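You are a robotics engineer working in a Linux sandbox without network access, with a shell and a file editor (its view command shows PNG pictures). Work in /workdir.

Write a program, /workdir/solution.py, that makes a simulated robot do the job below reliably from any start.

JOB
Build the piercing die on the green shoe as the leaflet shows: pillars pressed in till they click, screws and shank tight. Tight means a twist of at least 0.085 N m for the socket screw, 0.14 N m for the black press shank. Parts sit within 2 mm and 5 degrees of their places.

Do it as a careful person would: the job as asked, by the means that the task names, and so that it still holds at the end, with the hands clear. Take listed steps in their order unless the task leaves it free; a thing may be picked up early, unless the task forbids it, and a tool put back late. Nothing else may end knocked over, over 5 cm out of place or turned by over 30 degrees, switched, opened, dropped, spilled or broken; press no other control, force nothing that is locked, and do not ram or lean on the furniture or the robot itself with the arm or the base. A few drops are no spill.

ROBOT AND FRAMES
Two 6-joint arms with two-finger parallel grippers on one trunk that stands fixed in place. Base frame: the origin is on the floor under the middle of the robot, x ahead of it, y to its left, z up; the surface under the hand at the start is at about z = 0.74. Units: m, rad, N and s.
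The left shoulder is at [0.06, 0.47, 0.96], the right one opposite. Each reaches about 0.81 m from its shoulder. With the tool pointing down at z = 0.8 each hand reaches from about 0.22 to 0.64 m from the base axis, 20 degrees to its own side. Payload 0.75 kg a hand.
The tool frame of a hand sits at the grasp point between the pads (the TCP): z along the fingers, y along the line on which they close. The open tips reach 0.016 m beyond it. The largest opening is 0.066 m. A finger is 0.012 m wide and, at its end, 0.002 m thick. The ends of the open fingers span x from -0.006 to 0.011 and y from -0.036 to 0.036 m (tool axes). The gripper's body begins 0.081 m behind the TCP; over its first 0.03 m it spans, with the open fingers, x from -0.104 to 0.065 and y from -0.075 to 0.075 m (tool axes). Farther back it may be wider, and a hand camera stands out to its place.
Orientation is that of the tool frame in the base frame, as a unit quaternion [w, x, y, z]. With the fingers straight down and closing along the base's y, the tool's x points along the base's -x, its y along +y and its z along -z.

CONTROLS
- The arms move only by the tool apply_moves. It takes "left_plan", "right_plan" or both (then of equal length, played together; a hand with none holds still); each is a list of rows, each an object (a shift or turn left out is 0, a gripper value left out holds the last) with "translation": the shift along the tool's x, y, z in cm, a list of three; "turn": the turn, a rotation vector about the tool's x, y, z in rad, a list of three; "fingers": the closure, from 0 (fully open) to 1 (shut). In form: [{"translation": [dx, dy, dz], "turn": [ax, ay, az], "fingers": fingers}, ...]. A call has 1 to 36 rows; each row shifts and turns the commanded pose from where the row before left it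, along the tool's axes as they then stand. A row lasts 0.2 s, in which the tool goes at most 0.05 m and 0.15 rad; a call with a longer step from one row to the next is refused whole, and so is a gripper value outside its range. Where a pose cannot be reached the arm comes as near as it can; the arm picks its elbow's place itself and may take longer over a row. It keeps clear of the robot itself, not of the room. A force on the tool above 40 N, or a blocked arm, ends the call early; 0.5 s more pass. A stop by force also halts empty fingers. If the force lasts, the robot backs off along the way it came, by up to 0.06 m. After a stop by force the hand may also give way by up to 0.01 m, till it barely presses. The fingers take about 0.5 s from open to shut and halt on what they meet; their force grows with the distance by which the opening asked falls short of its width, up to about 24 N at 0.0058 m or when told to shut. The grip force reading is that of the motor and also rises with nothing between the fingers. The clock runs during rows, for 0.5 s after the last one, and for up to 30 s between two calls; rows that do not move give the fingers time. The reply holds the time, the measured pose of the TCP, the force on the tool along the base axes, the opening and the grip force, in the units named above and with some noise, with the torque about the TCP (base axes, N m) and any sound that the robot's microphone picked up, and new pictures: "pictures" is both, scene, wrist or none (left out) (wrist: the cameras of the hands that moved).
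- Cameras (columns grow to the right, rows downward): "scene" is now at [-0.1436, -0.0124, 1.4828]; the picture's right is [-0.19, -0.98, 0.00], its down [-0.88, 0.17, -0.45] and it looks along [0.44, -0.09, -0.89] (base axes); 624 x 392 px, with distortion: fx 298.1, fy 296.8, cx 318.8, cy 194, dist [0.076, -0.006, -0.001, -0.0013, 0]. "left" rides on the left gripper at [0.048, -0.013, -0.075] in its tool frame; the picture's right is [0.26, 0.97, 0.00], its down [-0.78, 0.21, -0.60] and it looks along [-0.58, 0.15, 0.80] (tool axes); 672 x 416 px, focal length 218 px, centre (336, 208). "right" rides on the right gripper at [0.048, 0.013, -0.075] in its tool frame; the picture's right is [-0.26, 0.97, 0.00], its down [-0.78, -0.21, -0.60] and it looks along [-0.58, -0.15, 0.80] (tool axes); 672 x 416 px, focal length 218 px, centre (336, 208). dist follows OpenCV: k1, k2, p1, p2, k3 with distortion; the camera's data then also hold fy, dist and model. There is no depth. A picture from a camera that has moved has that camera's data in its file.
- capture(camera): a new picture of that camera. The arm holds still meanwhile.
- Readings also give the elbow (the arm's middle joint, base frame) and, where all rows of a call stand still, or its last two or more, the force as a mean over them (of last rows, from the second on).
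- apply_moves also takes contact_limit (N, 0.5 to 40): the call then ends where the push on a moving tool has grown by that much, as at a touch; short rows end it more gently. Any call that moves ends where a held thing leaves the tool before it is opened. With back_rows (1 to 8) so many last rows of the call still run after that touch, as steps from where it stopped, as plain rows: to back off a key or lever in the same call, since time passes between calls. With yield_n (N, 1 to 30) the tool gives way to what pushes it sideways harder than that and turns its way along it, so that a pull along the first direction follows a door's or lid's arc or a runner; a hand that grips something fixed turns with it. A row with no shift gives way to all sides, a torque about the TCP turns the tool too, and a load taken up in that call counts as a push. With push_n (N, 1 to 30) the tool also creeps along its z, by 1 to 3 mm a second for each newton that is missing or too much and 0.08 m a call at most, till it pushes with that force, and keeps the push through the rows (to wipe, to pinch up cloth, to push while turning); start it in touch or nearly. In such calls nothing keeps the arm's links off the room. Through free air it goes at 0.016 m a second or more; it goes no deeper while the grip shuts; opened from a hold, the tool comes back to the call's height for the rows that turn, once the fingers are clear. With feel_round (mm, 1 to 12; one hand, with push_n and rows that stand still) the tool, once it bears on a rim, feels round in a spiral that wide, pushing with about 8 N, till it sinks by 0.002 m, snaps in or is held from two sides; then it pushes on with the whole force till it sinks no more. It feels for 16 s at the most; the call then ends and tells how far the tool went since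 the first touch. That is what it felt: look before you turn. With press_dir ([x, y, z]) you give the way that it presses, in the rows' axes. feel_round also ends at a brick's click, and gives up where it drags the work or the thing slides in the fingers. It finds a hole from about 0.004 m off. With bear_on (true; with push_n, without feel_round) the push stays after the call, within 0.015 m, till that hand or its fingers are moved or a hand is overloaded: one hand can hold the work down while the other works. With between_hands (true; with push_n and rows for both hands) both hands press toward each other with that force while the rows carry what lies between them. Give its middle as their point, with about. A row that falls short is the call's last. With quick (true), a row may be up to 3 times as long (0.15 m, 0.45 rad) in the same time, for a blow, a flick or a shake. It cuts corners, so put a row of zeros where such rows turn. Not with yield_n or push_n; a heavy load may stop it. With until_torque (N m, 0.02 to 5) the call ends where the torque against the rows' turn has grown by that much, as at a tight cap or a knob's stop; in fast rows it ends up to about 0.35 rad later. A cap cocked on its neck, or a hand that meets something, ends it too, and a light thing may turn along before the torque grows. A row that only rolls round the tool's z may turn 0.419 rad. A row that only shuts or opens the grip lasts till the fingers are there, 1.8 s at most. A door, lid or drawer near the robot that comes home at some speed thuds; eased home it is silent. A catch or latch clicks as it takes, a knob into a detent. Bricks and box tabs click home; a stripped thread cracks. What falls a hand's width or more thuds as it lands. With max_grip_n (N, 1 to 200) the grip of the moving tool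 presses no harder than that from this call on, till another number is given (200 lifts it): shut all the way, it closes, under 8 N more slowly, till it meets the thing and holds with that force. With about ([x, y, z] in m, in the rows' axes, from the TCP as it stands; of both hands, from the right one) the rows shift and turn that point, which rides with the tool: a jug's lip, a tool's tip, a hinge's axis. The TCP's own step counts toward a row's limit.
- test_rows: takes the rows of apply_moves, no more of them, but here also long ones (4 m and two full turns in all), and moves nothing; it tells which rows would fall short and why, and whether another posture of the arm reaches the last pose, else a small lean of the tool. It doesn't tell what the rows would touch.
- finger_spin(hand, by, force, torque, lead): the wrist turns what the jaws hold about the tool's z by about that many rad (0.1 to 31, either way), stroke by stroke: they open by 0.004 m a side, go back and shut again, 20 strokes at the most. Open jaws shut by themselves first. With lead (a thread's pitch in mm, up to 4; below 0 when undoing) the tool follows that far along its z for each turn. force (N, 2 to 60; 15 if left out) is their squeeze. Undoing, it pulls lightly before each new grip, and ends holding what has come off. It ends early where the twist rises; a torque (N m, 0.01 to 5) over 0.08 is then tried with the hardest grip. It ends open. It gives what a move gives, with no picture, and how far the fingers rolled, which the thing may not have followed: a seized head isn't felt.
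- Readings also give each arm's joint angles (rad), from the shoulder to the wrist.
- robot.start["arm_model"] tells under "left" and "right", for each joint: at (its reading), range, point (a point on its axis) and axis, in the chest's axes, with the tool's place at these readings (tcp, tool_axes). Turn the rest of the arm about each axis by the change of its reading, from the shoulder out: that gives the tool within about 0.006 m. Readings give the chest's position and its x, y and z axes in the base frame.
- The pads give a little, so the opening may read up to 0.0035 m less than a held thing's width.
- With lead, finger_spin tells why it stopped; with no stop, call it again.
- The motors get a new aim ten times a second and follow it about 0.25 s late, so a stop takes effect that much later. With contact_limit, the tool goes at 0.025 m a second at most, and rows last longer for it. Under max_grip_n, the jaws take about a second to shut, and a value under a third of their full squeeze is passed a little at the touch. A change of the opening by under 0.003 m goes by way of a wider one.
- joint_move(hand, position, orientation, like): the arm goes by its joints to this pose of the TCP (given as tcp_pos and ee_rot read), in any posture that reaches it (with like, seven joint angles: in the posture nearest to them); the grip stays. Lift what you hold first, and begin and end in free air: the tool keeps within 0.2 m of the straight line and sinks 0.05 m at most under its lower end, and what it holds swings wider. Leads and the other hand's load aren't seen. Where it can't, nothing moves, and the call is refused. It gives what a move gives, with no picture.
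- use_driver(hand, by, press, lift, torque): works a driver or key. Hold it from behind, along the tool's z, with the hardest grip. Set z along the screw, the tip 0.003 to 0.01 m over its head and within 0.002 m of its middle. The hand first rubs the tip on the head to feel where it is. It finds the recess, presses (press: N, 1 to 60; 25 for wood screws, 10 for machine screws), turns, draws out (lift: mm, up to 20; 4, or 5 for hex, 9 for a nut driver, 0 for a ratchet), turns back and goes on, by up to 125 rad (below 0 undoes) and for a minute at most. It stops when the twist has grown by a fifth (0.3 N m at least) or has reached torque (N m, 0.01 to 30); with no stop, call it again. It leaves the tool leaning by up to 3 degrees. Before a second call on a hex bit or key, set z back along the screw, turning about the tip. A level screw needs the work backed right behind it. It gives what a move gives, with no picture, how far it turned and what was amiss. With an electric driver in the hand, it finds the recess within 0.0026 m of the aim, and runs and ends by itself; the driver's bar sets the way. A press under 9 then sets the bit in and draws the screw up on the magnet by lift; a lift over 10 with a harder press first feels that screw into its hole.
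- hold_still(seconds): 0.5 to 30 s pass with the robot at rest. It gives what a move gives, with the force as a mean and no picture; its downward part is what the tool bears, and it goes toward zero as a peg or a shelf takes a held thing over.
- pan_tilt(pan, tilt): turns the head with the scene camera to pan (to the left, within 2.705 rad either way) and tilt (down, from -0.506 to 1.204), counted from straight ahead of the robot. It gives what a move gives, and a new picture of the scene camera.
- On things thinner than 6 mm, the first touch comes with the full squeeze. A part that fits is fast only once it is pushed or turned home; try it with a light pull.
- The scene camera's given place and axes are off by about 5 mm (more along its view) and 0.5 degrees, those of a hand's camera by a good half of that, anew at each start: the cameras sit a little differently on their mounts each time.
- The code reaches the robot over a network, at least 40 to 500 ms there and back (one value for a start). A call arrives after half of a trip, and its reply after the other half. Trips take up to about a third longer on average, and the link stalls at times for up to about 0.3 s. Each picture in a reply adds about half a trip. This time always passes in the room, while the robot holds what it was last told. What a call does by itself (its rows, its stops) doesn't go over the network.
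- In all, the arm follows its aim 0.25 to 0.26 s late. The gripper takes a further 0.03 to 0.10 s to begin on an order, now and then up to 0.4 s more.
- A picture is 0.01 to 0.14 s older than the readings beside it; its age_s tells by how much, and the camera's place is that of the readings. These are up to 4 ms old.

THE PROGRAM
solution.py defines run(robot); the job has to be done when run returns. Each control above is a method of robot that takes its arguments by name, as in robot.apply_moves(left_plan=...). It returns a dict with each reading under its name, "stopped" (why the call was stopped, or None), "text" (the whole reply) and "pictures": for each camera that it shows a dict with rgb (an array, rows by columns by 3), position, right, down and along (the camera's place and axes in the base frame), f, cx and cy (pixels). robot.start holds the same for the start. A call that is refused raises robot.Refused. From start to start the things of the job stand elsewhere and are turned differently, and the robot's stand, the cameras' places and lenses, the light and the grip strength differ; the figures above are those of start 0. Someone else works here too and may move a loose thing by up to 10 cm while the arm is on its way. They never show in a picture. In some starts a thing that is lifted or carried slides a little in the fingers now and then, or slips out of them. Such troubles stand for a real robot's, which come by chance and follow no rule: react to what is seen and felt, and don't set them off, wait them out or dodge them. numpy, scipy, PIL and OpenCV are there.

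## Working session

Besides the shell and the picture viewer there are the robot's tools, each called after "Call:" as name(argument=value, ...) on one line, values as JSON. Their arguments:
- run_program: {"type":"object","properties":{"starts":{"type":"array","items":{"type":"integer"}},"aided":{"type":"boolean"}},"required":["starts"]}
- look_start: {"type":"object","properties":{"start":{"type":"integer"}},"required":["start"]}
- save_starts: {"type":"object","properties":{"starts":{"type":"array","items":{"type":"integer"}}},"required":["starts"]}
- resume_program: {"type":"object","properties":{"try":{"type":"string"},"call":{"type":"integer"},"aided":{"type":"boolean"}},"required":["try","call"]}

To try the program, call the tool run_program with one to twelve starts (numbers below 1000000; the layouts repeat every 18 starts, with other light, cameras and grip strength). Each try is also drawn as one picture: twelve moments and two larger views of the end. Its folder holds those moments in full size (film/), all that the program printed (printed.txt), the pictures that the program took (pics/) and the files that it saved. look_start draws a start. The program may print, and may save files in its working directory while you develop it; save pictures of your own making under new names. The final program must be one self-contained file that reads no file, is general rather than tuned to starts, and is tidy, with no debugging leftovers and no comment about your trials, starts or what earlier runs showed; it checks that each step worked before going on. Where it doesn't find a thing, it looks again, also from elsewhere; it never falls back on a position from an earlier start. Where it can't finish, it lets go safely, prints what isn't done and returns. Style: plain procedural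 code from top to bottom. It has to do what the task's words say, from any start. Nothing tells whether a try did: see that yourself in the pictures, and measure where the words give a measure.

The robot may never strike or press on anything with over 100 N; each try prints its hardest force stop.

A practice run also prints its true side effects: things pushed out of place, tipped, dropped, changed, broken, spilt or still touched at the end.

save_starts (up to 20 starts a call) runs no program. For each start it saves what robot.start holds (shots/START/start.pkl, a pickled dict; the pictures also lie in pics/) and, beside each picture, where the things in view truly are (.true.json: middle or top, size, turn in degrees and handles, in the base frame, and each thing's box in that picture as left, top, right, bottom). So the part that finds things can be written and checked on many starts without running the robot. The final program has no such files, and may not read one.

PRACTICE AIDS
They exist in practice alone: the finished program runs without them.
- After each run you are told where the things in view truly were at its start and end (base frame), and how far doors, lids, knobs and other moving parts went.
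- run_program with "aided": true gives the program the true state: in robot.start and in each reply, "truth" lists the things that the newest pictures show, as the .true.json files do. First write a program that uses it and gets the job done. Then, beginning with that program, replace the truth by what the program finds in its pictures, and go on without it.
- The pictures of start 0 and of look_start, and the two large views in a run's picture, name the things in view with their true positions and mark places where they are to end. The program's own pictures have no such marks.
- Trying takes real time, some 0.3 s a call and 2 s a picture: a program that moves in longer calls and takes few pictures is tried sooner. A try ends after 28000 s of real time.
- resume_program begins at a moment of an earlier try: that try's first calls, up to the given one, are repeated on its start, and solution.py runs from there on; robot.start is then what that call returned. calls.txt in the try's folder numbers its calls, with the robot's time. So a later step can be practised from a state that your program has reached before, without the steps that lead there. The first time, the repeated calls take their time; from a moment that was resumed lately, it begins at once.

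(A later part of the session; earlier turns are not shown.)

```bash
cd /workdir && sed -n 1900,2150p solution.py
```

```text
    def upright(hand, height):
        return tool_pose(tips(height + 0.016), bearing(hand, tips(0)) + STROKE, 0)

    hand = min(HANDS, key=lambda hand: np.linalg.norm(wrist_of(hand, upright(hand, 0))))
    to_go, twists, firm = length / lead, [], False
    park(but=hand)
    for attempt in range(4):
        travel(hand, upright(hand, length + depth * MM + 0.02), opening)
        find_die(hand)
        move(hand, upright(hand, length * (not attempt) + 0.002), 0.3)
        while to_go > -25:
            running = to_go > 3.5 and not attempt
            height = to_go * lead * running
            centre_on(hand, tips(height), max(height - 0.001, 0))
            start, back = rolled(hand), -STROKE
            if running:
                roll(hand, min(STROKE, start + to_go - 2), fingers=0)
            elif twist_now := tighten(hand, name, tips(0), tight):
                twists.append(twist_now)
                firm = len(twists) >= (2 if max(twists) >= tight else 4)
                back += (rolled(hand) + STROKE - 0.45) % (np.pi / 3)       # a fresh grip, on the head's flats
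            if firm or not holds(hand, name):
                break
            to_go -= rolled(hand) - start
            if not running:     # a tight head draws the hand aside, where a finger would catch on it
                stay(hand, fingers=opening)
                centre_on(hand, tips(0), 0)
            roll(hand, back, fingers=opening)
        withdraw(hand, opening, stand_off(name))
        if firm:
            return
        if to_go <= -25:
            break
    raise (Trouble if seen_on_die(hand, name, seat) else Missing)(name + " does not get tight")


# ---------------------------------------------------------------- sliding the die

WORK_X = 0.345      # with the shoe this near, a hand can stand upright over each of its threads
SHARES = np.linspace(0, 1, 7)


def loose_parts():
    return [name for name in SMALL_PARTS if "seat" not in things[name]]


def lane(start, end):
    """Points that the shoe passes through between two shifts."""
    body = carry(things["shoe"]["T"], body_points(things["shoe"]))
    return np.vstack([body + shift for shift in np.linspace(start, end, 11)])


def work_shift():
    """The shift that brings the shoe into good reach of both arms, with a free way there and straight back."""
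    x, y = things["shoe"]["T"][:2, 3]

    def cost(shift):
        points = np.vstack([lane(0, shift), lane(shift, shift * (0.1, 1, 0))]) + [0, 0, 0.016]
        tight = crowding(points, np.full(len(points), 0.015), loose_parts() + ["shoe", "dowel 1", "dowel 2"])
        return tight + 30 * max(abs(y + shift[1]) - 0.04, 0) + 10 * abs(shift[1])

    return min((np.array([WORK_X - x, aside, 0]) for aside in np.linspace(-0.025, 0.025, 11)), key=cost)


def handhold(hand, point, depth, opening, shift):
    """The tool's pose at a point of the die that suits a hand best along the die's way and keeps it to its side."""
    touched = loose_parts() + ["shoe", "dowel 1", "dowel 2"]
    moving = touched + [name for name, thing in things.items() if "seat" in thing]
    S = things["shoe"]["T"]

    def cost(T):
        aside = (SIDE[hand] * (carry(T, BODY) - S[:3, 3])[:, 1]).min()
        poses = [pose(share * shift) @ T for share in SHARES]
        return (max(strain(hand, P) + crowding(*hand_points(hand, P, opening), moving) for P in poses)
                + crowding(*hand_points(hand, T, opening), touched) + 8 * (1 + T[2, 2]) + 2000 * max(0.022 - aside, 0))

    return inv(S) @ min((grasp_pose(carry(S, np.array(point) * MM), -SIDE[hand] * yaw * DEG, lean * DEG, depth)
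                         for yaw in range(30, 91, 10) for lean in range(20, 61, 5)), key=cost)


def slide_die(handholds, shift, gap):
    """Move both hands by a shift, the die following them after a gap; then see where it has got to.

    The die's drag and the joints' friction may add up to a stop on force; a few of these are ridden out."""
    starts, length = {hand: on_die(T) for hand, T in handholds.items()}, np.linalg.norm(shift)
    done, stops = 0.0, 0
    while done < 1 and stops < 6 and (gap or min(arm["opening"] for arm in arms.values()) > 0.003):
        shares = np.unique(np.minimum(done + np.arange(1, 16) * 0.003 / length, 1))
        lifts = np.clip(0.4 * (shares * length - gap), 0, 0.5 * gap)     # a pushing finger would bear down on the die
        paths = {hand: [inverse(hand, raised(pose(share * shift) @ T, lift)) for share, lift in zip(shares, lifts)]
                 for hand, T in starts.items()}
        done = shares[-1]
        if follow(paths, touching=True)["cut"]:
            done = min((tool_now(hand) - T)[:3, 3] @ shift for hand, T in starts.items()) / length ** 2
            stops += 1
    moved = np.mean([(tool_now(hand) - T)[:3, 3] for hand, T in starts.items()], 0)
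    move_die(pose(moved * max(1 - gap / np.linalg.norm(moved), 0)) @ things["shoe"]["T"])
    for hand in HANDS:
        withdraw(hand, 0 if gap else 0.026, pose((0, 0, -0.06)))
    views = [view_in(stay(hand, fingers=OPEN, pictures="wrist"), hand) for hand in HANDS]
    if not all([refit_die(view, 4, 2) for view in views]):
        relocate_die(survey(0))


def dowel_holds(shift):
    return {hand: handhold(hand, (x, y, 36), 0.005, 0.026, shift) for hand, (x, y) in zip(HANDS, DOWELS)}


def in_the_way(shift):
    """The loose parts that the shoe or the hands would come near while drawing it."""
    hands = np.vstack([hand_points(hand, pose(share * shift) @ on_die(T), 0.026)[0]
                       for hand, T in dowel_holds(shift).items() for share in SHARES])
    start, passed, found = lane(0, 0 * shift), lane(0, shift), []
    for name in loose_parts():
        gap, gap_now, from_hands = (distance(things[name], points).min() for points in (passed, start, hands))
        if gap < 0.015 or gap < min(0.03, gap_now - 0.003) or from_hands < 0.012:
            found.append(name)
    return sorted(found, key=lambda name: -things[name]["size"][2])


def take_dowel(hand, T):
    """Grip a dowel with the tool at T on the die. Returns whether the fingers have it."""
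    travel(hand, on_die(T) @ pose((0, 0, -0.045)), 0.026)
    find_die(hand, 2.5, 1)
    move(hand, on_die(T), 0.4, relax=True)
    if settle(hand, on_die(T), 1.5 * MM) < 5 * MM:
        stay(hand, fingers=0)
    return 0.003 < arms[hand]["opening"] < 0.008


def draw_near():
    """Clear the shoe's lane and draw the shoe toward the robot by its two dowels."""
    shift = work_shift()
    goal = things["shoe"]["T"][:3, 3] + shift
    for _ in range(9):
        blocking = in_the_way(shift)
        if blocking:
            bring(blocking[0])
            continue
        handholds = dowel_holds(shift)
        if all([take_dowel(hand, T) for hand, T in handholds.items()]):
            slide_die(handholds, shift, 0)
        else:
            for hand in HANDS:
                withdraw(hand, 0.026, pose((0, 0, -0.06)))
        shift = goal - things["shoe"]["T"][:3, 3]
        if np.linalg.norm(shift) < 0.015:
            return
    raise Trouble("the shoe could not be drawn near")


def push_back(home):
    """Push the die straight back to where the shoe stood, with the shut fingers against its near face."""
    for _ in range(4):
        park()
        length = (home - things["shoe"]["T"])[0, 3]
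        if length < 0.025:
            break
        shift = np.array([length + 0.003, 0, 0])
        handholds = {hand: handhold(hand, (-80 * SIDE[hand], -62, 12), 0, 0, shift) for hand in HANDS}
        for hand, T in handholds.items():
            travel(hand, on_die(T) @ pose((0, 0, -0.03)), 0)
            move(hand, on_die(T), 0.4, relax=True)
            settle(hand, on_die(T), 2 * MM)
        slide_die(handholds, shift, 0.01)
    if np.linalg.norm((home - things["shoe"]["T"])[:3, 3]) > 0.045:
        raise Trouble("the die does not go back to its place")


# ---------------------------------------------------------------- the job

# The leaflet's steps: the kind of part, its seat on the shoe, and how far above that the fingers let go of it (mm).
STEPS = ([("die plate", (0, 0, 22), 0), ("stripper", (0, 0, 33), 0)]
         + [("screw", (x, y, 15), 6) for x, y in SCREW_HOLES]
         + [("pillar", (x, y, 5.5), 0) for x, y in PILLAR_HOLES[::-1]]
         + [("spring", (x, y, 26), 0) for x, y in PILLAR_HOLES]
         + [("punch plate", (0, 0, 72), 0)]
         + [("punch", (x, y, 38), 0.5) for x, y in PUNCH_HOLES[::-1]]
         + [("blue plate", (0, 0, 92), 0), ("shank", (0, 0, 92.5), 5)])


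def start_up(robot):
    """Begin with an empty map and both hands parked."""
    link["robot"] = robot
    things.clear()
    add_thing("base", pose((-0.006, 0, TABLE)))
    for hand in HANDS:
        arms[hand] = dict(offset=np.zeros(6), mount=CAMERA[hand], held=None)
    for hand in sorted(HANDS, key=lambda hand: -SIDE[hand] * robot.start[hand + "_tcp_pos"][1]):
        reset_command(hand, PARK[hand])


def map_everything():
    """Calibrate the arms and find all things, with fresh pictures from other places for what is not seen."""
    stages = [map_shoe, map_table, map_plates, map_rack, map_block, map_small_parts]
    for again in range(4):
        views = survey(again)
        try:
            while stages:
                stages[0](views)
                stages.pop(0)
            return
        except Trouble as trouble:
            print(trouble)
    raise Trouble("not everything was found")


def do_step(kind, seat, early):
    """Put the handiest part of a kind on its seat, and screw it down if it has a thread."""
    seat, early = seat_at(*seat), early * MM
    names = [name for name, thing in things.items() if kind_of(name) == kind and "seat" not in thing]
    if len(names) > 1:
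        goal = stances(names[0], on_die(raised(seat, early)))
        names.sort(key=lambda name: transfer(name, stances(name, things[name]["T"]), goal)["cost"])
    bring(names[0], seat, early, screw_down if kind in THREADS else None)
    join_die(names[0], seat)


def let_go():
    """Set down whatever is still held: in a good place or, failing that, right below."""
    try:
        put_aside()
    except Trouble:
        for hand, arm in arms.items():
            if arm["held"]:
                foot = things[arm["held"]]["T"][2, 3]
                move(hand, raised(tool_now(hand), TABLE - foot), 0.3, touching=True, contact_limit=15)
                withdraw(hand, opening_for(arm["held"]), stand_off(arm["held"]))


def run(robot):
    """Map the table, draw the shoe near, build the die on it, push it back and take the hands away."""
    steps, home = list(STEPS), None
    try:
        start_up(robot)
        map_everything()
        home = things["shoe"]["T"]
        draw_near()
        while steps:
            do_step(*steps[0])
            steps.pop(0)
    except Exception as trouble:
        print(f"Stopped: {trouble}. Not done: {', '.join(step[0] for step in steps)}.")
    for ending in (let_go, lambda: home is None or push_back(home), park):
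        try:
            ending()
        except Exception as trouble:
            print(f"Not done: {trouble}.")
    if not steps:
        print("The die is built.")
```

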